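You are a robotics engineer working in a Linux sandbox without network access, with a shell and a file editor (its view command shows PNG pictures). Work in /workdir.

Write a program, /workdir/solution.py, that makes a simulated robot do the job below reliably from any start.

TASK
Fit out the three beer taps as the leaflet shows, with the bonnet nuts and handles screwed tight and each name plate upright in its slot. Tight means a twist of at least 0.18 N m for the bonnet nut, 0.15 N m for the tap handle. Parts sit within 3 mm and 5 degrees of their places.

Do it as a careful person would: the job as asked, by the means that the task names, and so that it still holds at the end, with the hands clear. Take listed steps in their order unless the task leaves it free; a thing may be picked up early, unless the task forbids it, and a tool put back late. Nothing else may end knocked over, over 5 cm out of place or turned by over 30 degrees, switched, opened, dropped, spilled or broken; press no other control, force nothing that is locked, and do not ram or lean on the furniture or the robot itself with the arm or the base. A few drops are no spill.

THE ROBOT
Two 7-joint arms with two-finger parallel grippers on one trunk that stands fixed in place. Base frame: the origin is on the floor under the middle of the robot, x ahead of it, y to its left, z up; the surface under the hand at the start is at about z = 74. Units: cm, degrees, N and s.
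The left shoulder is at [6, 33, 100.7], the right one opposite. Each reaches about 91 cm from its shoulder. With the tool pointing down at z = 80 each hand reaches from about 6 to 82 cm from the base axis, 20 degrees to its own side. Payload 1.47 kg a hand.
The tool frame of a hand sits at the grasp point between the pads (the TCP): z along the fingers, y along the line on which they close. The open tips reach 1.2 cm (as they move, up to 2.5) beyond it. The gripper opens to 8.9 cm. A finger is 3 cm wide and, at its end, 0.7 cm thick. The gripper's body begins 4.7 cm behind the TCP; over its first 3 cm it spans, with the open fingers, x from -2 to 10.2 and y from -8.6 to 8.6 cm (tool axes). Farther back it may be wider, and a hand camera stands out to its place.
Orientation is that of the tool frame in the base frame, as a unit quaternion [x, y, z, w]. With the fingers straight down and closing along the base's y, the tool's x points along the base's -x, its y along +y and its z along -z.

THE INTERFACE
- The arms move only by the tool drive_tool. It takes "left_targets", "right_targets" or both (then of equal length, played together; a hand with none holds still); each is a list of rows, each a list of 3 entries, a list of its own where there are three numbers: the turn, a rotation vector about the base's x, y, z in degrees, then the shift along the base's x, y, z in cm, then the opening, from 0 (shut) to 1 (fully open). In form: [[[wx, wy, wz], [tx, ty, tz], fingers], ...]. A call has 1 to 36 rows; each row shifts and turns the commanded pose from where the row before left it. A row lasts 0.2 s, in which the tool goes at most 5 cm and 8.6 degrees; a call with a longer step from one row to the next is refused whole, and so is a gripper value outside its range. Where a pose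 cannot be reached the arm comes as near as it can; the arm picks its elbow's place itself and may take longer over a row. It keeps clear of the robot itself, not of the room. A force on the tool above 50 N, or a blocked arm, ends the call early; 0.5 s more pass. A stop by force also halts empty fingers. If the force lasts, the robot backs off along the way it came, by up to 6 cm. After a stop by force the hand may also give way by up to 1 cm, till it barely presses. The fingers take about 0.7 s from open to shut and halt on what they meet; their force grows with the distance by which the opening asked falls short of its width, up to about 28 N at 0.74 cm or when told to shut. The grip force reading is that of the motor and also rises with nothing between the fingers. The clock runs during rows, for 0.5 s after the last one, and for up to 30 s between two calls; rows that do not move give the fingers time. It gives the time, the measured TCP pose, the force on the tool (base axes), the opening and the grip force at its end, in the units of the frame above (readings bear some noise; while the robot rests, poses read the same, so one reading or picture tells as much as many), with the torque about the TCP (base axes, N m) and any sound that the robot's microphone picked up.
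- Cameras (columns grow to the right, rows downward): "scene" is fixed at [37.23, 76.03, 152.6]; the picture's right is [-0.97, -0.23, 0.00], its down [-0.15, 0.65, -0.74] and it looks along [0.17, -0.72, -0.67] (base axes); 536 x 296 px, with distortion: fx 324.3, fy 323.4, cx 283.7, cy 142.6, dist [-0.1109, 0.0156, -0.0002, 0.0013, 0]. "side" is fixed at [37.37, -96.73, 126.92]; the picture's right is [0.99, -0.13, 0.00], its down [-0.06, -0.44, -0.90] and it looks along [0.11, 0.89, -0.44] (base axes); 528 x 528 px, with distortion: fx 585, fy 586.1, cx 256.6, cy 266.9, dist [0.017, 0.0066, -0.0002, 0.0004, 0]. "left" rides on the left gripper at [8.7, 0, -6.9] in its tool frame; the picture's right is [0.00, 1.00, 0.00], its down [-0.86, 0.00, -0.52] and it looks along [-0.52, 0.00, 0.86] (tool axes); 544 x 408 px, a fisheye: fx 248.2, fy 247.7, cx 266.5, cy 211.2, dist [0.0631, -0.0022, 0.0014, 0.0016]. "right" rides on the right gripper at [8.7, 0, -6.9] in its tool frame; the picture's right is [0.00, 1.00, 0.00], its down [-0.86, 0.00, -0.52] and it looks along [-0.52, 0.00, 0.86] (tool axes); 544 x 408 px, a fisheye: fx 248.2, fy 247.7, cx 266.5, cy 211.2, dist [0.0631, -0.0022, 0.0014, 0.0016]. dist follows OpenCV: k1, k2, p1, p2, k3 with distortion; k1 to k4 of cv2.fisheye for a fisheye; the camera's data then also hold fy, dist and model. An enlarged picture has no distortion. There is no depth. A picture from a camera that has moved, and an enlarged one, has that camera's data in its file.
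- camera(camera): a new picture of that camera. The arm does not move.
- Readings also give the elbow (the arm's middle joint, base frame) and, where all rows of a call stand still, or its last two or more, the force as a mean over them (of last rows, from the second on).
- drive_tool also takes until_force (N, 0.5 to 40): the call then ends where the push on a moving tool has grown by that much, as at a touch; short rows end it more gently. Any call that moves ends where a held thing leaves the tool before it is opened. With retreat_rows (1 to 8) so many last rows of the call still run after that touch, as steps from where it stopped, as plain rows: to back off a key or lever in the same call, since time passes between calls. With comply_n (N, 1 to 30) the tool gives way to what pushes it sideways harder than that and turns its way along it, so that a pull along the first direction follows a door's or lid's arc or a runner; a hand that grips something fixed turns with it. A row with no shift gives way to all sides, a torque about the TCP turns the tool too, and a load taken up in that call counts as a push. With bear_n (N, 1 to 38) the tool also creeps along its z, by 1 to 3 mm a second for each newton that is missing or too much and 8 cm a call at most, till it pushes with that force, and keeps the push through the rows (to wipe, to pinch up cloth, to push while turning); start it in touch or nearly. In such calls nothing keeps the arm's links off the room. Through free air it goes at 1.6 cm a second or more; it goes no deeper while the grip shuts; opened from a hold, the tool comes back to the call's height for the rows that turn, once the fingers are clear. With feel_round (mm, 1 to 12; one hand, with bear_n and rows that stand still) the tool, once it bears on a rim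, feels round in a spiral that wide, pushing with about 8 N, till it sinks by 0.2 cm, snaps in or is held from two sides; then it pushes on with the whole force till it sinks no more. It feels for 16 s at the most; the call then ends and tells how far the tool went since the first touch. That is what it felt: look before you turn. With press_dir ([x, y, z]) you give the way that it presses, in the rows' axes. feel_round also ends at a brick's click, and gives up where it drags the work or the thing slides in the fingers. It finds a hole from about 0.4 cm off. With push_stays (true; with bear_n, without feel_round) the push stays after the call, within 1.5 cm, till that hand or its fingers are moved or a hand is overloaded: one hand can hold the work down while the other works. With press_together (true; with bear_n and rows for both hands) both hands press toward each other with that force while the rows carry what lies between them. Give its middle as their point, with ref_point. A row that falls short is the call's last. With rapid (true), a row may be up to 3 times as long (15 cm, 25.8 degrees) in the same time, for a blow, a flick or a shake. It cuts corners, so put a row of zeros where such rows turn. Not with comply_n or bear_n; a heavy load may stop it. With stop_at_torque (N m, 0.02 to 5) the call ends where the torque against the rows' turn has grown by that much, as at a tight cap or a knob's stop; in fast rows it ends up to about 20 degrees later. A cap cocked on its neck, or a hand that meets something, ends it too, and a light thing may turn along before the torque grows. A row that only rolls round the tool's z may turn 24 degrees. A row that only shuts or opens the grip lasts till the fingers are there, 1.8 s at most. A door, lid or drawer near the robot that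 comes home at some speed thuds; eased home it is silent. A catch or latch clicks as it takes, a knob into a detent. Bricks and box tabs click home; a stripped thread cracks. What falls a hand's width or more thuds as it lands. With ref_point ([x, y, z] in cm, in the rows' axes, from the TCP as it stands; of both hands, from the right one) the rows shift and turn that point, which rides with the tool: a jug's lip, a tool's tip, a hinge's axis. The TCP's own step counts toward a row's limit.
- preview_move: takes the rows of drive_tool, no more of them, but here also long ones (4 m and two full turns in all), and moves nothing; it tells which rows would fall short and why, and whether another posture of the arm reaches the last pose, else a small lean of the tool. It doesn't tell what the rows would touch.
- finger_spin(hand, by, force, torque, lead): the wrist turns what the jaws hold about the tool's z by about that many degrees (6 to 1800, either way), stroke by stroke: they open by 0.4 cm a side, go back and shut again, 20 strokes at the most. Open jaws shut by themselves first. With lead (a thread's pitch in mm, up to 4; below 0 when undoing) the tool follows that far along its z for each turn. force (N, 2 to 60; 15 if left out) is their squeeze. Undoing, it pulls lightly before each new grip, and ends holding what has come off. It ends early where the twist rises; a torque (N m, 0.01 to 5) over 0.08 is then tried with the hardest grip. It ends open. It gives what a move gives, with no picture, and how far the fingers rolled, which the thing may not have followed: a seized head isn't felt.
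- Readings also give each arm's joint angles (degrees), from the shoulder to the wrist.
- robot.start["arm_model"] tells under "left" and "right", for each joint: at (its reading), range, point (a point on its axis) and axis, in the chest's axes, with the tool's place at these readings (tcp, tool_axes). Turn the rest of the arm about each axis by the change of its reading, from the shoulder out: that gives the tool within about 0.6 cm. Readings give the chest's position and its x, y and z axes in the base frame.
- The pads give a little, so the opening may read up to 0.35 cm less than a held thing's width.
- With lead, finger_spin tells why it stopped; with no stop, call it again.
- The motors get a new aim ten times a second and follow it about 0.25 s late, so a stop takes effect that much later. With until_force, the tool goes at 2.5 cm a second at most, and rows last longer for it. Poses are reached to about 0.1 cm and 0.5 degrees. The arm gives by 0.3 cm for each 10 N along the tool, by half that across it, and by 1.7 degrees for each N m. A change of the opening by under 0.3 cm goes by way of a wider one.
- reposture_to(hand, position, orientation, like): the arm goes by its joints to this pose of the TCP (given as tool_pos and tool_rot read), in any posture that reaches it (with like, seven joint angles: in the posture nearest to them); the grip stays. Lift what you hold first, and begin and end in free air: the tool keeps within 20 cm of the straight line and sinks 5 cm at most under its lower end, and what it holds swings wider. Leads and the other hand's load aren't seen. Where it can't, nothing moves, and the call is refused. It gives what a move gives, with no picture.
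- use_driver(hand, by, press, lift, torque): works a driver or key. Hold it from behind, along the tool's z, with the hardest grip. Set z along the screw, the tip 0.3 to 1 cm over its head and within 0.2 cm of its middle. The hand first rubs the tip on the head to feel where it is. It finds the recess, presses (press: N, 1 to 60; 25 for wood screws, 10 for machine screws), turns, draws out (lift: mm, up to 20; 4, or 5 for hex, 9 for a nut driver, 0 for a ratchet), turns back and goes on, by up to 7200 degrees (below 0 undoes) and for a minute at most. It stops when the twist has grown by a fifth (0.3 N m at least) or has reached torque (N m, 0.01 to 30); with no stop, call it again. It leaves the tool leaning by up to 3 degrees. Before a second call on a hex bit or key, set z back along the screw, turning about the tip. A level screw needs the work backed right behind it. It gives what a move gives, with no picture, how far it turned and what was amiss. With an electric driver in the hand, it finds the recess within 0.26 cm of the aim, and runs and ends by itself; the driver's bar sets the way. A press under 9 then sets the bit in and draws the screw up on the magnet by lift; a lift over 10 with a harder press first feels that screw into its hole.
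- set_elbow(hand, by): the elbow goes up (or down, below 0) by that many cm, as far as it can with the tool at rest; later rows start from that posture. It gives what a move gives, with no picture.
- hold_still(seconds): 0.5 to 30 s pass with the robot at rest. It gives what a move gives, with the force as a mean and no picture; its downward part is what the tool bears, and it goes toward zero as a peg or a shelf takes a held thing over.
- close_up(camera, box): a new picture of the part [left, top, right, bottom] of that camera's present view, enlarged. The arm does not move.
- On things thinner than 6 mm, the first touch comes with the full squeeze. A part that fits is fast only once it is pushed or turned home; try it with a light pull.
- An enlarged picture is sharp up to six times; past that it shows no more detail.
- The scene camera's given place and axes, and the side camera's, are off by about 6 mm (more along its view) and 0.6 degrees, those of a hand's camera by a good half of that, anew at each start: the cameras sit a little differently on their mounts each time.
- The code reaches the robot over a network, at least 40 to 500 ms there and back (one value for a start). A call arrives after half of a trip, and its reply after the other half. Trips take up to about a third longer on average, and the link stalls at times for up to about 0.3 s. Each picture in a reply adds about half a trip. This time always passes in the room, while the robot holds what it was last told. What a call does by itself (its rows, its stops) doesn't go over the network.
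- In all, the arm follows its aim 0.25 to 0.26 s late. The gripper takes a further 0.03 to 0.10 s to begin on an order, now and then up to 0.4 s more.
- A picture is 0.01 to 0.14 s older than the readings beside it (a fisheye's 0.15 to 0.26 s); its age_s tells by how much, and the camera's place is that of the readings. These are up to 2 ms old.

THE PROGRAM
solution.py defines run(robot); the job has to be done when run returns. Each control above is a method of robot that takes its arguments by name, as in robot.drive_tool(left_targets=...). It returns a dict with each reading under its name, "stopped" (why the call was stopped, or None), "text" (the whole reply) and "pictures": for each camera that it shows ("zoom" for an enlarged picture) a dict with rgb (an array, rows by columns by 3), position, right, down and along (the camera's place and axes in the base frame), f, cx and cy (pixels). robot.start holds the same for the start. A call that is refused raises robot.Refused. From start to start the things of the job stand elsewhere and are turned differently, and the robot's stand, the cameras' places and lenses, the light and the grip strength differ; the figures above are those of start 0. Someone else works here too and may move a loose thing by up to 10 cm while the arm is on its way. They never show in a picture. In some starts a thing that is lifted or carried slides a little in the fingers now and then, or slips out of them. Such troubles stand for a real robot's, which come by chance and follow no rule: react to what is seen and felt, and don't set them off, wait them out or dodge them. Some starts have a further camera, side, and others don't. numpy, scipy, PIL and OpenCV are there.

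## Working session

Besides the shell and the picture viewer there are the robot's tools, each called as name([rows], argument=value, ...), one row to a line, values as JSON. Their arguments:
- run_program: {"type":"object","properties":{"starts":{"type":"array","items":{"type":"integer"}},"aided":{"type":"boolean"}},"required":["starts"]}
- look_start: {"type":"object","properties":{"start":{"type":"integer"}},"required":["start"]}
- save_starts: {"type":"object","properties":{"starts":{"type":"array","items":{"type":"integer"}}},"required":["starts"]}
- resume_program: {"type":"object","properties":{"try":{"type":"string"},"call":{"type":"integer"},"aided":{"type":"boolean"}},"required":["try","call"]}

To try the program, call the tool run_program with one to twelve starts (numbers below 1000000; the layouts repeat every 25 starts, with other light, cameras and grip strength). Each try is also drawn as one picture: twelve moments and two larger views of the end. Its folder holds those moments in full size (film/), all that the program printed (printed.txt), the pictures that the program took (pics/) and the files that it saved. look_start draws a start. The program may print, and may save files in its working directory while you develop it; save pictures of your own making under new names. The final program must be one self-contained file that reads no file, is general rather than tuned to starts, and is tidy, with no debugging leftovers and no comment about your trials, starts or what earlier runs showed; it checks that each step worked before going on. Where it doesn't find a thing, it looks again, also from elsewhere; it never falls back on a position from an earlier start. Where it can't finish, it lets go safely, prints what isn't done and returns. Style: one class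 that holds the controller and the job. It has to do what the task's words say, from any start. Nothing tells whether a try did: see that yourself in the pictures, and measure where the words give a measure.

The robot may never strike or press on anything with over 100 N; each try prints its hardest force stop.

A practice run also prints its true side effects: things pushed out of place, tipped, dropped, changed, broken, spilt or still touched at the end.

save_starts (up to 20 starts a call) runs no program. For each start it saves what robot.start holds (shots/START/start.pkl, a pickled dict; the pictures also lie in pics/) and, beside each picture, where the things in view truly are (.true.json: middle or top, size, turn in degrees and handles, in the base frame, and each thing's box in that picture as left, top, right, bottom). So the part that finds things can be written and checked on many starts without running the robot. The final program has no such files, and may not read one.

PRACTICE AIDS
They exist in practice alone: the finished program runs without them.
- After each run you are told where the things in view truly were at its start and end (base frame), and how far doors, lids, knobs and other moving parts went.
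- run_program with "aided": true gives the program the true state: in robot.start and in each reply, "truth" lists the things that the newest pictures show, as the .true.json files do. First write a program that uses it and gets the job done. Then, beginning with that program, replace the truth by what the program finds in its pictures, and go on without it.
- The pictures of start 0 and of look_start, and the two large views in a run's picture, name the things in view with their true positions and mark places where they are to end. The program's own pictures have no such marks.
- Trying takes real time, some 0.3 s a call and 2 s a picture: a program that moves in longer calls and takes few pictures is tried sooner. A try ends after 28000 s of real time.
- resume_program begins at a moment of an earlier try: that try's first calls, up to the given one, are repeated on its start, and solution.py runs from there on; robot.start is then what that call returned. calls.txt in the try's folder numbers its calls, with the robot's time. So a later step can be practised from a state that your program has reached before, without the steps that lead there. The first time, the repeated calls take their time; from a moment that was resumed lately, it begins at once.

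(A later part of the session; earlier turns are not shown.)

run_program(starts=[10,12,24,3,7,13,16,22], aided=true)

```text
start 10: the program ran to its end; ended at 2624 s after 940 calls; force stops 0; side effects: none; picture: runs/026_start10/film.png
truly, at the start (base frame, cm): slotted oak rail middle [68.0, 1.9, 74.8], turned 89.0 degrees; ball washer middle [61.6, -4.0, 74.4], turned -26.0 degrees; lever collar middle [45.5, 24.2, 74.5], turned 31.0 degrees; name plate middle [77.0, -41.0, 77.6], turned -90.0 degrees; ball washer middle [56.5, 18.2, 74.4], turned 132.0 degrees; lever collar middle [55.3, 12.0, 74.5], turned -13.0 degrees; name plate middle [67.0, -31.0, 77.6], turned -90.0 degrees; ball washer middle [62.6, 23.5, 74.4], turned -153.0 degrees; lever collar middle [73.8, 47.4, 74.5], turned -127.0 degrees; name plate middle [72.0, -36.0, 77.6], turned -90.0 degrees; bonnet nut middle [57.2, -5.9, 75.0], turned -6.0 degrees; tap handle middle [67.9, 25.8, 76.1], turned 52.0 degrees; bonnet nut middle [53.6, -38.1, 75.0], turned 9.0 degrees; tap handle middle [77.4, 14.7, 78.7], turned -161.0 degrees; bonnet nut middle [64.0, -24.6, 75.0], turned 64.0 degrees; tap handle middle [79.4, 45.5, 75.2], turned 73.0 degrees
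truly, at the end (base frame, cm): slotted oak rail middle [74.8, -3.9, 84.8], turned 90.0 degrees; ball washer middle [66.8, -14.0, 83.2], turned -26.0 degrees; lever collar middle [66.9, -14.0, 84.5], turned 31.0 degrees; name plate middle [74.8, 6.0, 87.0], turned -90.0 degrees; ball washer middle [66.8, 6.0, 83.2], turned 131.0 degrees; lever collar middle [60.8, -39.9, 74.5], turned -13.0 degrees; name plate middle [89.7, -8.5, 74.3], turned 76.0 degrees; ball washer middle [66.9, -4.0, 83.2], turned -31.0 degrees; lever collar middle [66.7, 6.0, 84.5], turned -127.0 degrees; name plate middle [74.8, -13.9, 87.0], turned -90.0 degrees; bonnet nut middle [66.9, -4.0, 84.6], turned 113.0 degrees; tap handle middle [66.8, 6.0, 89.8], turned -100.0 degrees; bonnet nut middle [66.8, -14.0, 83.0], turned -15.0 degrees; tap handle middle [77.4, 14.7, 78.7], turned -161.0 degrees; bonnet nut middle [66.8, 6.0, 83.0], turned 48.0 degrees; tap handle middle [66.8, -14.0, 89.8], turned 14.0 degrees
Not done: the plate of the green tap (there is no way to take the plate).
Not done: the nut of the green tap (the nut does not get tight).
Not done: the collar of the green tap (the part under it is missing).
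Not done: the handle of the green tap (the part under it is missing).

start 12: the program ran to its end; ended at 1786 s after 707 calls; force stops 0; side effects: none; picture: runs/026_start12/film.png
truly, at the start (base frame, cm): slotted oak rail middle [41.5, 10.9, 74.8], turned -124.0 degrees; ball washer middle [43.4, 29.5, 74.4], turned 14.0 degrees; lever collar middle [47.5, 55.0, 74.5], turned 95.0 degrees; name plate middle [62.0, -31.0, 77.6], turned -90.0 degrees; ball washer middle [33.8, 37.7, 74.4], turned -60.0 degrees; lever collar middle [40.0, 45.2, 74.5], turned 30.0 degrees; name plate middle [52.0, -21.0, 77.6], turned -90.0 degrees; ball washer middle [49.0, 36.3, 74.4], turned -2.0 degrees; lever collar middle [52.7, 50.4, 74.5], turned -119.0 degrees; name plate middle [57.0, -26.0, 77.6], turned -90.0 degrees; bonnet nut middle [73.3, -8.5, 75.0], turned 114.0 degrees; tap handle middle [42.5, 36.6, 78.7], turned -63.0 degrees; bonnet nut middle [41.3, -12.9, 75.0], turned -31.0 degrees; tap handle middle [61.1, 30.4, 79.6], turned 105.0 degrees; bonnet nut middle [72.0, -19.8, 75.0], turned -125.0 degrees; tap handle middle [54.6, 35.8, 79.6], turned -142.0 degrees
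truly, at the end (base frame, cm): slotted oak rail middle [59.7, 6.0, 84.8], turned -90.0 degrees; ball washer middle [51.8, -4.0, 83.2], turned 15.0 degrees; lever collar middle [51.7, 16.0, 84.5], turned 95.0 degrees; name plate middle [59.6, 16.0, 87.0], turned 90.0 degrees; ball washer middle [51.8, 16.0, 83.2], turned -60.0 degrees; lever collar middle [51.9, -4.0, 84.5], turned 27.0 degrees; name plate middle [59.7, 6.0, 87.0], turned 90.0 degrees; ball washer middle [51.8, 6.0, 83.2], turned -1.0 degrees; lever collar middle [51.9, 6.0, 84.5], turned -119.0 degrees; name plate middle [59.7, -4.0, 87.0], turned -90.0 degrees; bonnet nut middle [51.8, 16.0, 83.0], turned -102.0 degrees; tap handle middle [51.8, 16.0, 89.8], turned -79.0 degrees; bonnet nut middle [51.8, 6.0, 83.0], turned -54.0 degrees; tap handle middle [51.8, 6.0, 89.8], turned 89.0 degrees; bonnet nut middle [51.8, -4.0, 83.0], turned -147.0 degrees; tap handle middle [51.8, -4.0, 89.8], turned -158.0 degrees

start 24: the program ran to its end; ended at 1105 s after 468 calls; force stops 0; side effects: none; picture: runs/026_start24/film.png
truly, at the start (base frame, cm): slotted oak rail middle [45.3, -4.8, 74.8], turned -81.0 degrees; ball washer middle [44.7, 36.1, 74.4], turned -5.0 degrees; lever collar middle [54.1, 24.6, 74.5], turned -73.0 degrees; name plate middle [72.0, -36.0, 77.6], turned -90.0 degrees; ball washer middle [58.5, 40.0, 74.4], turned -95.0 degrees; lever collar middle [56.4, 45.0, 74.5], turned -146.0 degrees; name plate middle [62.0, -26.0, 77.6], turned -90.0 degrees; ball washer middle [57.4, 14.6, 74.4], turned -26.0 degrees; lever collar middle [50.5, 19.1, 74.5], turned -144.0 degrees; name plate middle [67.0, -31.0, 77.6], turned -90.0 degrees; bonnet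 nut middle [82.1, -29.4, 75.0], turned -41.0 degrees; tap handle middle [47.7, 24.5, 78.7], turned -18.0 degrees; bonnet nut middle [59.1, -12.5, 75.0], turned 154.0 degrees; tap handle middle [57.5, -3.4, 78.7], turned 11.0 degrees; bonnet nut middle [52.5, -44.5, 75.0], turned 31.0 degrees; tap handle middle [52.3, 34.0, 78.7], turned -3.0 degrees
truly, at the end (base frame, cm): slotted oak rail middle [69.8, 0.9, 84.8], turned -90.0 degrees; ball washer middle [61.8, 1.0, 83.2], turned -33.0 degrees; lever collar middle [54.1, 24.6, 74.5], turned -73.0 degrees; name plate middle [69.7, 10.9, 87.0], turned -90.0 degrees; ball washer middle [61.8, 11.0, 83.2], turned -96.0 degrees; lever collar middle [61.9, 11.0, 84.5], turned -147.0 degrees; name plate middle [71.8, -1.7, 85.9], turned 23.0 degrees; ball washer middle [61.9, -9.0, 83.2], turned -26.0 degrees; lever collar middle [50.5, 19.1, 74.5], turned -144.0 degrees; name plate middle [69.8, -9.0, 87.0], turned -91.0 degrees; bonnet nut middle [74.5, -15.1, 75.0], turned 48.0 degrees; tap handle middle [61.8, 11.0, 89.8], turned -36.0 degrees; bonnet nut middle [61.8, 11.0, 83.0], turned 115.0 degrees; tap handle middle [43.6, 1.0, 78.7], turned 11.0 degrees; bonnet nut middle [52.5, -44.5, 75.0], turned 31.0 degrees; tap handle middle [52.3, 34.0, 78.7], turned -3.0 degrees
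Not done: the plate of the green tap (there is no way to take the plate).
Not done: the nut of the green tap (there is no way to take the nut).
Not done: the nut of the blue tap (there is no way to take the nut).
Not done: the collar of the green tap (the part under it is missing).
Not done: the collar of the blue tap (the part under it is missing).
Not done: the handle of the green tap (the part under it is missing).
Not done: the handle of the blue tap (the part under it is missing).

start 3: the program ran to its end; ended at 1859 s after 704 calls; force stops 0; side effects: none; picture: runs/026_start3/film.png
truly, at the start (base frame, cm): slotted oak rail middle [44.7, 2.6, 74.8], turned 85.0 degrees; ball washer middle [35.6, 18.0, 74.4], turned -17.0 degrees; name plate middle [67.0, -31.0, 77.6], turned -90.0 degrees; ball washer middle [55.1, 36.5, 74.4], turned -61.0 degrees; lever collar middle [52.1, -0.3, 74.5], turned 110.0 degrees; name plate middle [57.0, -21.0, 77.6], turned -90.0 degrees; ball washer middle [45.2, 41.0, 74.4], turned 89.0 degrees; lever collar middle [52.3, 19.1, 74.5], turned 180.0 degrees; name plate middle [62.0, -26.0, 77.6], turned -90.0 degrees; bonnet nut middle [49.0, -18.4, 75.0], turned 41.0 degrees; tap handle middle [48.0, 25.7, 78.7], turned -3.0 degrees; bonnet nut middle [57.9, -36.4, 75.0], turned -33.0 degrees; tap handle middle [41.6, 29.6, 78.7], turned 64.0 degrees; bonnet nut middle [36.4, -9.7, 75.0], turned -34.0 degrees; tap handle middle [47.9, 34.5, 78.7], turned -164.0 degrees
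truly, at the end (base frame, cm): slotted oak rail middle [64.8, 6.0, 84.8], turned 90.0 degrees; ball washer middle [56.9, -4.0, 83.2], turned -16.0 degrees; name plate middle [64.6, 15.9, 87.0], turned -90.0 degrees; ball washer middle [56.7, 6.0, 83.2], turned -71.0 degrees; lever collar middle [56.8, -4.0, 84.5], turned 109.0 degrees; name plate middle [64.8, 5.9, 87.0], turned -90.0 degrees; ball washer middle [56.9, 16.0, 83.2], turned 87.0 degrees; lever collar middle [56.8, 16.0, 84.5], turned 178.0 degrees; name plate middle [64.8, -4.0, 87.0], turned -90.0 degrees; bonnet nut middle [56.8, 6.0, 83.0], turned -160.0 degrees; tap handle middle [56.8, 16.0, 89.8], turned -21.0 degrees; bonnet nut middle [56.8, -4.0, 83.0], turned -54.0 degrees; tap handle middle [56.8, 6.0, 89.8], turned 48.0 degrees; bonnet nut middle [56.8, 16.0, 83.0], turned -74.0 degrees; tap handle middle [56.8, -4.0, 89.8], turned -180.0 degrees

start 7: the program ran to its end; ended at 1335 s after 611 calls; force stops 0; side effects: none; picture: runs/026_start7/film.png
truly, at the start (base frame, cm): slotted oak rail middle [33.5, 8.4, 74.8], turned -90.0 degrees; ball washer middle [25.9, -5.2, 74.4], turned 163.0 degrees; lever collar middle [37.6, 35.1, 74.5], turned -132.0 degrees; name plate middle [57.0, -36.0, 77.6], turned -90.0 degrees; ball washer middle [33.9, 41.6, 74.4], turned -47.0 degrees; lever collar middle [54.4, 23.3, 74.5], turned -124.0 degrees; name plate middle [47.0, -26.0, 77.6], turned -90.0 degrees; ball washer middle [36.7, 29.4, 74.4], turned -58.0 degrees; lever collar middle [39.5, 9.2, 74.5], turned -142.0 degrees; name plate middle [52.0, -31.0, 77.6], turned -90.0 degrees; bonnet nut middle [33.3, -14.1, 75.0], turned 160.0 degrees; tap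 handle middle [52.2, 45.8, 75.2], turned 175.0 degrees; bonnet nut middle [25.0, 7.8, 75.0], turned -134.0 degrees; tap handle middle [45.7, 7.6, 78.7], turned -116.0 degrees; bonnet nut middle [52.6, -41.4, 75.0], turned 18.0 degrees; tap handle middle [26.4, 18.4, 78.7], turned -152.0 degrees
truly, at the end (base frame, cm): slotted oak rail middle [54.7, 1.1, 84.8], turned -90.0 degrees; lever collar middle [46.8, 11.1, 84.5], turned -133.0 degrees; name plate middle [54.8, 11.1, 87.0], turned -90.0 degrees; ball washer middle [46.8, 11.1, 83.2], turned -39.0 degrees; lever collar middle [46.8, 1.1, 84.5], turned -125.0 degrees; name plate middle [54.7, 1.1, 87.0], turned -90.0 degrees; ball washer middle [46.8, 1.1, 83.2], turned -58.0 degrees; lever collar middle [46.8, -9.0, 84.5], turned -138.0 degrees; name plate middle [54.7, -9.0, 87.0], turned -90.0 degrees; tap handle middle [46.8, 11.0, 89.8], turned 125.0 degrees; bonnet nut middle [46.8, 11.0, 83.0], turned -171.0 degrees; tap handle middle [46.8, 1.0, 89.8], turned -133.0 degrees; bonnet nut middle [46.8, -9.0, 83.0], turned -6.0 degrees; tap handle middle [46.8, -9.0, 89.8], turned -169.0 degrees

start 13: the program ran to its end; ended at 2234 s after 964 calls; force stops 0; side effects: none; picture: runs/026_start13/film.png
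truly, at the start (base frame, cm): slotted oak rail middle [33.9, 15.8, 74.8], turned -87.0 degrees; ball washer middle [25.9, 44.5, 74.4], turned 111.0 degrees; lever collar middle [28.0, 55.0, 74.5], turned -69.0 degrees; name plate middle [57.0, -26.0, 77.6], turned -90.0 degrees; ball washer middle [59.5, 50.4, 74.4], turned 17.0 degrees; lever collar middle [40.9, 24.3, 74.5], turned -180.0 degrees; name plate middle [47.0, -16.0, 77.6], turned -90.0 degrees; ball washer middle [45.5, 25.6, 74.4], turned 141.0 degrees; lever collar middle [40.9, 46.0, 74.5], turned -33.0 degrees; name plate middle [52.0, -21.0, 77.6], turned -90.0 degrees; bonnet nut middle [64.4, -29.1, 75.0], turned -126.0 degrees; tap handle middle [38.1, 36.8, 78.7], turned -35.0 degrees; bonnet nut middle [64.4, 13.2, 75.0], turned 48.0 degrees; tap handle middle [34.1, 47.5, 78.7], turned 113.0 degrees; bonnet nut middle [42.9, -24.9, 75.0], turned -10.0 degrees; tap handle middle [55.0, 55.3, 78.7], turned 56.0 degrees
truly, at the end (base frame, cm): slotted oak rail middle [54.7, 11.1, 84.8], turned -90.0 degrees; ball washer middle [46.8, 11.0, 83.2], turned 103.0 degrees; lever collar middle [46.8, 21.0, 84.5], turned -77.0 degrees; name plate middle [54.7, 21.1, 87.0], turned 90.0 degrees; ball washer middle [46.8, 21.1, 83.2], turned 31.0 degrees; lever collar middle [46.7, 1.0, 84.5], turned -172.0 degrees; name plate middle [54.9, 11.1, 87.0], turned -90.0 degrees; lever collar middle [46.8, 11.0, 84.5], turned -43.0 degrees; name plate middle [54.6, 1.0, 87.0], turned -90.0 degrees; bonnet nut middle [46.8, 1.0, 83.0], turned -146.0 degrees; tap handle middle [46.8, 21.0, 89.8], turned -41.0 degrees; bonnet nut middle [46.8, 21.0, 83.0], turned 2.0 degrees; tap handle middle [46.8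, 11.0, 89.8], turned 86.0 degrees; bonnet nut middle [46.8, 11.0, 83.0], turned -54.0 degrees; tap handle middle [46.8, 1.0, 89.8], turned 35.0 degrees

start 16: the program ran to its end; ended at 1180 s after 486 calls; force stops 0; side effects: none; picture: runs/026_start16/film.png
truly, at the start (base frame, cm): slotted oak rail middle [37.0, -11.1, 74.8], turned 90.0 degrees; ball washer middle [37.0, 26.1, 74.4], turned -135.0 degrees; lever collar middle [64.2, -2.0, 74.5], turned 148.0 degrees; name plate middle [62.0, -36.0, 77.6], turned -90.0 degrees; ball washer middle [42.6, 9.6, 74.4], turned -179.0 degrees; lever collar middle [48.1, 42.7, 74.5], turned -26.0 degrees; name plate middle [52.0, -26.0, 77.6], turned -90.0 degrees; ball washer middle [39.8, 15.0, 74.4], turned 94.0 degrees; lever collar middle [44.4, 2.5, 74.5], turned -126.0 degrees; name plate middle [57.0, -31.0, 77.6], turned -90.0 degrees; bonnet nut middle [44.0, -35.0, 75.0], turned 141.0 degrees; tap handle middle [41.2, 31.1, 78.7], turned 54.0 degrees; bonnet nut middle [49.9, -5.5, 75.0], turned 116.0 degrees; tap handle middle [66.6, 9.4, 78.7], turned -90.0 degrees; bonnet nut middle [69.8, -27.6, 75.0], turned -152.0 degrees; tap handle middle [32.6, 13.2, 78.7], turned -91.0 degrees
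truly, at the end (base frame, cm): slotted oak rail middle [59.7, 1.1, 84.8], turned 90.0 degrees; ball washer middle [51.9, 11.0, 83.2], turned -132.0 degrees; lever collar middle [45.8, -19.9, 74.5], turned 148.0 degrees; name plate middle [59.8, 11.1, 87.0], turned -90.0 degrees; ball washer middle [51.8, -9.0, 83.2], turned -180.0 degrees; lever collar middle [51.7, 11.0, 84.5], turned -33.0 degrees; name plate middle [59.7, 1.0, 87.0], turned 90.0 degrees; ball washer middle [51.8, 1.1, 83.2], turned 94.0 degrees; lever collar middle [44.4, 2.5, 74.5], turned -126.0 degrees; name plate middle [59.7, -9.0, 87.0], turned -90.0 degrees; bonnet nut middle [44.0, -35.0, 75.0], turned 141.0 degrees; tap handle middle [51.8, 11.0, 89.8], turned 36.0 degrees; bonnet nut middle [51.8, 11.0, 83.0], turned 122.0 degrees; tap handle middle [66.6, 9.4, 78.7], turned -90.0 degrees; bonnet nut middle [52.7, -7.9, 75.4], turned -76.0 degrees; tap handle middle [32.6, 13.2, 78.7], turned -91.0 degrees
Not done: the nut of the green tap (there is no way to take the nut).
Not done: the nut of the blue tap (there is no way to take the nut).
Not done: the collar of the green tap (the part under it is missing).
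Not done: the collar of the blue tap (the part under it is missing).
Not done: the handle of the green tap (the part under it is missing).
Not done: the handle of the blue tap (the part under it is missing).

start 22: the program ran to its end; ended at 2158 s after 930 calls; force stops 0; side effects: tap bonnet0 on the floor; picture: runs/026_start22/film.png
truly, at the start (base frame, cm): slotted oak rail middle [40.6, 1.4, 74.8], turned -95.0 degrees; ball washer middle [48.8, 18.1, 74.4], turned -25.0 degrees; lever collar middle [33.5, 14.5, 74.5], turned -131.0 degrees; name plate middle [62.0, -31.0, 77.6], turned -90.0 degrees; ball washer middle [32.9, 32.9, 74.4], turned -111.0 degrees; lever collar middle [51.2, 12.7, 74.5], turned -102.0 degrees; name plate middle [52.0, -21.0, 77.6], turned -90.0 degrees; ball washer middle [59.6, 47.4, 74.4], turned 104.0 degrees; lever collar middle [48.4, 22.2, 74.5], turned -138.0 degrees; name plate middle [57.0, -26.0, 77.6], turned -90.0 degrees; bonnet nut middle [48.8, 0.4, 75.0], turned 59.0 degrees; tap handle middle [38.2, 31.8, 78.7], turned -148.0 degrees; bonnet nut middle [66.1, -23.5, 75.0], turned 80.0 degrees; tap handle middle [53.4, 44.6, 79.6], turned 30.0 degrees; bonnet nut middle [31.5, -3.3, 75.0], turned 125.0 degrees; tap handle middle [43.5, 29.3, 78.7], turned 159.0 degrees
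truly, at the end (base frame, cm): slotted oak rail middle [59.6, 6.1, 84.8], turned -90.0 degrees; ball washer middle [51.8, -3.9, 83.2], turned -22.0 degrees; lever collar middle [33.5, 14.5, 74.5], turned -131.0 degrees; name plate middle [59.6, 16.1, 87.0], turned 90.0 degrees; ball washer middle [51.7, 6.0, 83.2], turned -108.0 degrees; lever collar middle [43.7, 10.8, 74.5], turned -94.0 degrees; name plate middle [53.8, -2.6, 74.3], turned 95.0 degrees; ball washer middle [51.8, 16.1, 83.2], turned 108.0 degrees; lever collar middle [51.8, -4.0, 84.5], turned -139.0 degrees; name plate middle [59.6, -4.0, 87.0], turned -90.0 degrees; bonnet nut middle [-57.8, 147.2, 1.0], turned -95.0 degrees; tap handle middle [38.2, 31.8, 78.7], turned -148.0 degrees; bonnet nut middle [66.1, -23.5, 75.0], turned 80.0 degrees; tap handle middle [53.4, 44.6, 79.6], turned 30.0 degrees; bonnet nut middle [51.8, -4.0, 83.0], turned 77.0 degrees; tap handle middle [51.8, -4.0, 89.8], turned 142.0 degrees
Not done: the plate of the green tap (there is no way to take the plate).
Not done: the nut of the red tap (no free way for the right arm).
Not done: the nut of the green tap (a nut is not to be found).
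Not done: the collar of the red tap (the part under it is missing).
Not done: the collar of the green tap (the part under it is missing).
Not done: the handle of the red tap (the part under it is missing).
Not done: the handle of the green tap (the part under it is missing).
```

```bash
cd /workdir; cat > lg.sh <<'EOF'
#!/bin/bash
# lg.sh run start : brief notes
grep -vE '^   #' runs/$1_start$2/log.txt | grep -vE ' (seen|stroke|put|spin) ' | sed -E 's/^#([0-9]+) t[0-9.]+/\1/; s/===== fit_part/=/; s/np.float64//g; s/  +/ /g' | cut -c1-${3:-110} | tr '\n' '|'; echo
EOF
chmod +x lg.sh; grep -h TESTED runs/026_*/log.txt | cut -c1-200; for s in 10 24 16 22; do echo "== $s"; ./lg.sh 026 $s | sed -E 's/[0-9]+ TESTED[^|]*\|//g'; done
```

```text
#582 t1621.3 TESTED nut [(50.0, 83.0)] [(48.0, 83.0)] the twist at the wrist rose to the torque asked for 0.0
#890 t2499.2 TESTED handle [(-100.0, 89.8)] [(-100.0, 89.8)] the twist at the wrist rose to the torque asked for 1.0
#386 t1012.4 TESTED nut [(-102.0, 83.0)] [(-102.0, 83.0)] the twist at the wrist rose to the torque asked for 0.0
#619 t1580.9 TESTED handle [(-79.0, 89.8)] [(-79.0, 89.8)] the twist at the wrist rose to the torque asked for 1.0
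#627 t1459.0 TESTED nut [(2.0, 83.0)] [(2.0, 83.0)] the twist at the wrist rose to the torque asked for 0.0
#879 t2037.9 TESTED handle [(-47.0, 89.8)] [(-41.0, 89.8)] the twist at the wrist rose to the torque asked for 0.0
#342 t849.2 TESTED nut [(122.0, 83.0)] [(122.0, 83.0)] the twist at the wrist rose to the torque asked for 0.0
#483 t1174.4 TESTED handle [(36.0, 89.8)] [(36.0, 89.8)] the twist at the wrist rose to the torque asked for 1.0
#862 t2019.0 TESTED nut [(77.0, 83.0)] [(77.0, 83.0)] the twist at the wrist rose to the torque asked for 1.0
#927 t2152.2 TESTED handle [(142.0, 89.8)] [(142.0, 89.8)] the twist at the wrist rose to the torque asked for 0.0
#347 t837.0 TESTED nut [(115.0, 83.0)] [(115.0, 83.0)] the twist at the wrist rose to the torque asked for 0.0
#465 t1098.6 TESTED handle [(-38.0, 89.8)] [(-36.0, 89.8)] the twist at the wrist rose to the torque asked for 1.0
#339 t870.7 TESTED nut [(-74.0, 83.0)] [(-74.0, 83.0)] the twist at the wrist rose to the torque asked for 0.0
#601 t1592.2 TESTED handle [(-20.0, 89.8)] [(-21.0, 89.8)] the twist at the wrist rose to the torque asked for 2.0
#281 t637.3 TESTED nut [(-171.0, 83.0)] [(-171.0, 83.0)] the twist at the wrist rose to the torque asked for 1.0
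#523 t1152.9 TESTED handle [(124.0, 89.8)] [(125.0, 89.8)] the twist at the wrist rose to the torque asked for 1.0
== 10
40 free handle [ 4.64 49.51 1.24]|66 = rail None|66 free rail [-7. 6. 0.8]|73 blockers [('nut', array([-18., -2., 1.])), ('handle', array([-23., 3., 1.]))]|116 free rail [-6.7 5.92 0.8 ]|116 blockers [('handle', array([-23., -3., 1.]))]|139 free rail [-6.7 5.92 0.8 ]|139 blockers [('handle', array([-23., 6., 1.]))]|163 free rail [-6.7 5.92 0.8 ]|163 blockers [('handle', array([-7., 29., 1.])), ('handle', array([-23., 0., 1.]))]|210 free rail [-6.7 5.92 0.8 ]|210 blockers [('handle', array([-23., 6., 1.]))]|232 free rail [-6.7 5.92 0.8 ]|232 blockers [('handle', array([-23., 0., 1.]))]|252 SETBACK the rail could not be brought to its seat|252 free rail [-6.7 5.92 0.8 ]|252 blockers [('handle', array([-23., 6., 1.]))]|275 free rail [-6.7 5.92 0.8 ]|275 blockers [('washer', array([-12., 27., 0.])), ('washer', array([-18., 22., 0.])), ('collar', array([-19., |341 free rail [-6.7 5.92 0.8 ]|377 = plate green|388 DROP plate [-0.43 -0.06 20.68]|388 SETBACK dropped|404 free plate [15.02 -4.61 0.24]|404 SETBACK there is no way to take the plate|404 free plate [15.02 -4.61 0.24]|404 SETBACK there is no way to take the plate|404 free plate [15.02 -4.61 0.24]|404 SETBACK there is no way to take the plate|404 free plate [15.02 -4.61 0.24]|404 SETBACK there is no way to take the plate|404 = plate blue|419 = plate red|435 = washer red|450 = washer green|467 = washer blue|483 = nut red|493 DROP nut [-7.98 10.28 17.37]|493 SETBACK dropped|584 = nut green|598 DROP nut [-14.88 -10.85 17.55]|598 SETBACK dropped|651 SETBACK the nut did not go home|696 SETBACK the nut does not get tight|707 SETBACK the nut does not get tight|752 SETBACK the nut does not get tight|752 = nut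 blue|808 = collar red|824 = collar blue|840 = handle red|892 = handle blue|
== 24
40 = rail None|57 free handle [-12.5 -4.5 4.75]|77 = plate green|87 DROP plate [ 0.07 0.07 21.09]|87 SETBACK dropped|110 free plate [ 2.12 -2.62 11.8 ]|110 SETBACK there is no way to take the plate|110 free plate [ 2.12 -2.62 11.8 ]|110 SETBACK there is no way to take the plate|110 free plate [ 2.12 -2.62 11.8 ]|110 SETBACK there is no way to take the plate|110 free plate [ 2.12 -2.62 11.8 ]|110 SETBACK there is no way to take the plate|110 = plate blue|129 = plate red|143 = washer red|160 = washer green|177 = washer blue|196 = nut red|215 SETBACK the nut did not come up|244 DROP nut [-7.68 9.93 20.32]|244 SETBACK dropped|291 SETBACK the fingers met something beside the nut|349 = nut green|359 DROP nut [-3.66 -7.47 23.58]|359 SETBACK dropped|398 free nut [ 4.75 -16.11 1. ]|398 SETBACK there is no way to take the nut|398 free nut [ 4.75 -16.11 1. ]|398 SETBACK there is no way to take the nut|398 free nut [ 4.75 -16.11 1. ]|398 SETBACK there is no way to take the nut|398 free nut [ 4.75 -16.11 1. ]|398 SETBACK there is no way to take the nut|398 = nut blue|398 free nut [ 4.75 -16.11 1. ]|398 SETBACK there is no way to take the nut|398 free nut [ 4.75 -16.11 1. ]|398 SETBACK there is no way to take the nut|398 free nut [ 4.75 -16.11 1. ]|398 SETBACK there is no way to take the nut|398 free nut [ 4.75 -16.11 1. ]|398 SETBACK there is no way to take the nut|398 free nut [ 4.75 -16.11 1. ]|398 SETBACK there is no way to take the nut|398 = collar red|417 = handle red|
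== 16
38 free collar [ 4.4 -3. 0.54]|51 SETBACK the fingers met something beside the collar|51 free collar [ 4.55 -2.99 0.59]|71 = rail None|86 = plate green|96 DROP plate [-0.19 0.12 17.68]|96 SETBACK dropped|115 free plate [-13.48 -6.1 1.24]|123 touch [ 0. 0.02 -0.43] [-4.5 -0. 0. ]|132 free plate [-14.88 -5.91 0.25]|143 SETBACK no free way for the right arm|165 = plate blue|180 = plate red|196 = washer red|214 = washer green|230 = washer blue|244 = nut red|265 DROP nut [-8.56 6.48 20.34]|265 SETBACK dropped|344 = nut green|355 DROP nut [-7.97 -0.04 17.18]|355 SETBACK dropped|419 free nut [-6.97 -8.95 1.45]|419 SETBACK there is no way to take the nut|419 free nut [-6.97 -8.95 1.45]|419 SETBACK there is no way to take the nut|419 free nut [-6.97 -8.95 1.45]|419 SETBACK there is no way to take the nut|419 free nut [-6.97 -8.95 1.45]|419 SETBACK there is no way to take the nut|419 = nut blue|419 free nut [-6.97 -8.95 1.45]|419 SETBACK there is no way to take the nut|419 free nut [-6.97 -8.95 1.45]|419 SETBACK there is no way to take the nut|419 free nut [-6.97 -8.95 1.45]|419 SETBACK there is no way to take the nut|419 free nut [-6.97 -8.95 1.45]|419 SETBACK there is no way to take the nut|419 free nut [-6.97 -8.95 1.45]|419 SETBACK there is no way to take the nut|419 = collar red|436 = handle red|
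== 22
40 = rail None|55 free collar [-8.5 6.6 0.54]|69 touch [ 0.06 0.17 -0.19] [-7.73 -2.07 0. ]|78 = plate green|88 DROP plate [-5. -6.12 22.23]|88 SETBACK dropped|103 free plate [-13.47 -16.49 0.25]|121 SETBACK the plate was not between the fingers|121 free plate [-13.57 -16.11 0.25]|134 SETBACK the right arm did not arrive|150 free plate [-12.24 -12.6 0.31]|159 touch [-0.04 -0.08 -0.17] [-4.6 -4.6 0. ]|178 SETBACK the left arm did not arrive|197 free plate [-5.92 -8.66 0.24]|197 SETBACK there is no way to take the plate|197 = plate blue|214 = plate red|228 = washer red|246 = washer green|267 = washer blue|292 SETBACK the washer was not between the fingers|292 free washer [-9.74 11.69 0.8 ]|296 SETBACK the right arm did not arrive|296 free washer [-9.74 11.69 0.8 ]|304 touch [ 0.09 0.13 -0.36] [-6.76 1.81 0. ]|329 free washer [-9.68 11.43 0.43]|339 touch [ 0.02 0.06 -0.3 ] [-7.24 1.94 0. ]|358 SETBACK the washer did not come up|388 = nut red|399 DROP nut [-9.46 5.88 20.72]|399 SETBACK dropped|418 free nut [-8.73 -4.86 1.31]|423 touch [-0.02 0.02 -0. ] [-8. -0. 0.]|446 free nut [-10.03 -4.87 1.28]|453 touch [-0.1 0.02 0. ] [-7. -0. 0.]|476 free nut [-11.44 -4.86 1.34]|506 SETBACK no free way for the right arm|523 SETBACK the right arm did not arrive|529 SETBACK the left arm did not arrive|555 SETBACK no free way for the right arm|555 = nut green|573 SETBACK no free way for the right arm|592 SETBACK no free way for the right arm|609 SETBACK the right arm did not arrive|696 SETBACK a nut is not to be found|781 SETBACK a nut is not to be found|781 = nut blue|791 DROP nut [-11.78 -9.81 17.18]|791 SETBACK dropped|864 = collar blue|880 = handle blue|
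```

```bash
cd /workdir; for s in 12 3 7 13; do echo "== $s"; ./lg.sh 026 $s 70 | sed -E 's/[0-9]+ TESTED[^|]*\|//g; s/[0-9]+ SETBACK dropped\|//g; s/[0-9]+ = (washer|collar|handle|plate) (blue|red)\|//g'; done; grep -hE "left the|leaves|slip|out of" runs/024_*/log.txt runs/026_*/log.txt | grep '^   #' | sed -E 's/.*rel\[/rel[/' | cut -c1-30,120-330 | head -20
```

```text
== 12
40 = rail None|40 free rail [-18. 5. 0.8]|52 touch [ 0. -0.03 -0.05] [0. 3.5 0. ]|61 free rail [-17.9 5.32 0.78]|68 touch [ 0.03 0.05 -0.18] [0. 3. 0.]|94 = plate green|105 DROP plate [-17.82 -21.04 27.18]|120 free plate [-15.52 -23.32 0.23]|134 SETBACK the plate was not between the fingers|134 free plate [-15.78 -23.11 0.32]|146 REFUSED reposture_to reposture_to was refused: it found no way the|146 SETBACK reposture_to was refused: it found no way there; nothing m|168 free plate [-15.52 -22.87 0.26]|242 = washer green|284 = nut red|296 DROP nut [-3.64 3.38 23.42]|312 free nut [-10.08 5.16 1.03]|388 = nut green|398 DROP nut [-7.89 -0.04 17.38]|472 = nut blue|541 = collar green|621 = handle green|
== 3
40 free collar [ 4.7 11.4 0.54]|61 = rail None|77 = plate green|88 DROP plate [-0.11 -0.22 18.13]|176 = washer green|208 = nut red|217 DROP nut [-8.02 10.38 17.05]|265 SETBACK the nut was not between the fingers|265 free nut [-8.58 3.67 1.01]|273 touch [ 0.06 -0.03 -0.3 ] [-8.21 2.2 0. ]|341 = nut green|352 DROP nut [-10.47 -7.97 17.33]|367 free nut [-18.54 -28.14 1.02]|445 SETBACK the nut does not get tight|452 = nut blue|524 = collar green|603 = handle green|
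== 7
38 = rail None|53 free handle [-9.5 6.5 4.75]|75 = plate green|84 DROP plate [ -5.4 -19.25 20.57]|168 = washer green|198 = nut red|209 DROP nut [-16.68 8.73 17.4 ]|283 = nut green|293 DROP nut [-7.86 -0.12 17.34]|368 = nut blue|435 = collar green|525 = handle green|
== 13
38 = rail None|52 = plate green|62 DROP plate [ 0.08 0.09 17.73]|149 = washer green|177 SETBACK the washer was not between the fingers|212 = nut red|221 DROP nut [-0.97 7.1 23.31]|236 free nut [8.35 4.14 1.39]|247 SETBACK no free way for the left arm|266 free nut [-9. 3.85 1.4 ]|271 touch [ 0.04 0.01 -0.16] [-7.5 -0. 0. ]|294 free nut [-9.46 3.14 1.36]|300 touch [-0.1 -0.04 -0.14] [-6.76 1.81 0. ]|326 free nut [-10.03 2.52 1.35]|334 touch [-0.1 0.02 -0.12] [-6.28 1.68 0. ]|359 free nut [-10.65 2.04 1.39]|369 touch [ 0.02 0.1 -0.18] [-6.28 1.68 0. ]|395 free nut [-10.57 1.85 1.35]|404 touch [ 0.05 0.03 -0.12] [-6.28 1.68 0. ]|430 free nut [-10.61 1.87 1.4 ]|440 touch [ 0.04 0.06 -0.16] [-6.28 1.68 0. ]|466 SETBACK the nut could not be brought to its seat|466 free nut [-12.02 1.68 1.32]|472 touch [-0.03 -0.05 -0.13] [-4.33 2.5 0. ]|495 free nut [-13.39 1.6 1.34]|504 touch [-0.08 0.02 -0.04] [-2.83 2.83 0. ]|528 free nut [-14.79 1.69 1.33]|540 SETBACK no free way for the left arm|559 free nut [-14.89 1.81 1.31]|629 = nut green|641 DROP nut [-8.36 -3.99 20.23]|709 = nut blue|776 = collar green|815 SETBACK the left arm did not arrive|881 = handle green|
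rel[-10.88 -20.36   7.22] z[ 0  36 -111] stopped in row 4 (right hand): the held thing left the tool; the commanded pose is now the measured one ['stopped in row 4 (right hand): the held thing left the tool; the commanded pose is now the mea
rel[-8.56 11.33 19.64] z[-0.014 -126] stopped in row 10 (left hand): the held thing left the tool; the commanded pose is now the measured one ['heard: thud', 'stopped in row 10 (left hand): the held thing left the tool; the commanded pose is
rel[-7.85  9.99 22.29] z[-0.01 stopped in row 11 (left hand): the held thing left the tool; the commanded pose is now the measured one ['heard: thud', 'stopped in row 11 (left hand): the held thing left the tool; the commanded pose is now th
rel[-8.17 -9.62 22.15] z[ 0.01]  ['left hand out of reach, approached as far as the arm can: row 2 (row 2: the arm is stretched; short by 1.1 cm and 0.0 degrees)']
rel[-16.04 -22.64  36.69] z[-0-44]  ['left hand out of reach, approached as far as the arm can: row 4 (row 4: the arm is stretched; short by 1.2 cm and 0.0 degrees)']
rel[-9.96 13.38 23.2 ] z[-0.0145] stopped in row 10 (left hand): the held thing left the tool; the commanded pose is now the measured one ['heard: thud', 'stopped in row 10 (left hand): the held thing left the tool; the commanded pose is now
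rel[-12.79 -16.07   2.94] z[-0 -87] stopped in row 1 (left hand): the held thing left the tool; the commanded pose is now the measured one ['stopped in row 1 (left hand): the held thing left the tool; the commanded pose is now the measured o
rel[-17.83  -9.84  12.63] z[-0 19] stopped in row 14 (right hand): the held thing left the tool; the commanded pose is now the measured one ['heard: thud', 'stopped in row 14 (right hand): the held thing left the tool; the commanded pose is 
rel[-10.42  -8.7   19.88] z[ 0 -12] stopped in row 19 (left hand): the held thing left the tool; the commanded pose is now the measured one ['stopped in row 19 (left hand): the held thing left the tool; the commanded pose is now the measured
rel[-10.85  12.88   3.24] z[-06   31 -106] stopped in row 1 (left hand): the held thing left the tool; the commanded pose is now the measured one ['stopped in row 1 (left hand): the held thing left the tool; the commanded pose is now the mea
rel[-28.94   0.28  22.2 ] z[ 0]  ["right hand out of reach, approached as far as the arm can: row 18 (row 18: the arm would meet the robot's body; short by 2.0 cm and 0.0 degrees)"]
rel[-16.93  13.26   6.71] z[ 0ped in row 4 (left hand): the held thing left the tool; the commanded pose is now the measured one ['stopped in row 4 (left hand): the held thing left the tool; the commanded pose is now the measured one']
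rel[-22.93  -2.78  18.82] z[ 0  38 -141] stopped in row 7 (right hand): the held thing left the tool; the commanded pose is now the measured one ['stopped in row 7 (right hand): the held thing left the tool; the commanded pose is now the mea
rel[-38.01 -13.05  21.08] z[ 0 111]  ['left hand out of reach, approached as far as the arm can: row 4 (row 4: the arm would meet the other arm; short by 1.9 cm and 3.0 degrees)']
rel[-38.29 -12.25  20.86] z[ 04 114]  ['left hand out of reach, approached as far as the arm can: row 4 (row 4: the arm would meet the other arm; short by 0.9 cm and 1.0 degrees)']
rel[-15.91  -5.17  18.82] z[ 027] stopped in row 18 (right hand): the held thing left the tool; the commanded pose is now the measured one ['heard: thud, thud, thud, thud', 'stopped in row 18 (right hand): the held thing left the tool; the c
rel[-10.62 -13.93   6.72] z[ 0pped in row 1 (left hand): the held thing left the tool; the commanded pose is now the measured one ['stopped in row 1 (left hand): the held thing left the tool; the commanded pose is now the measured one']
```

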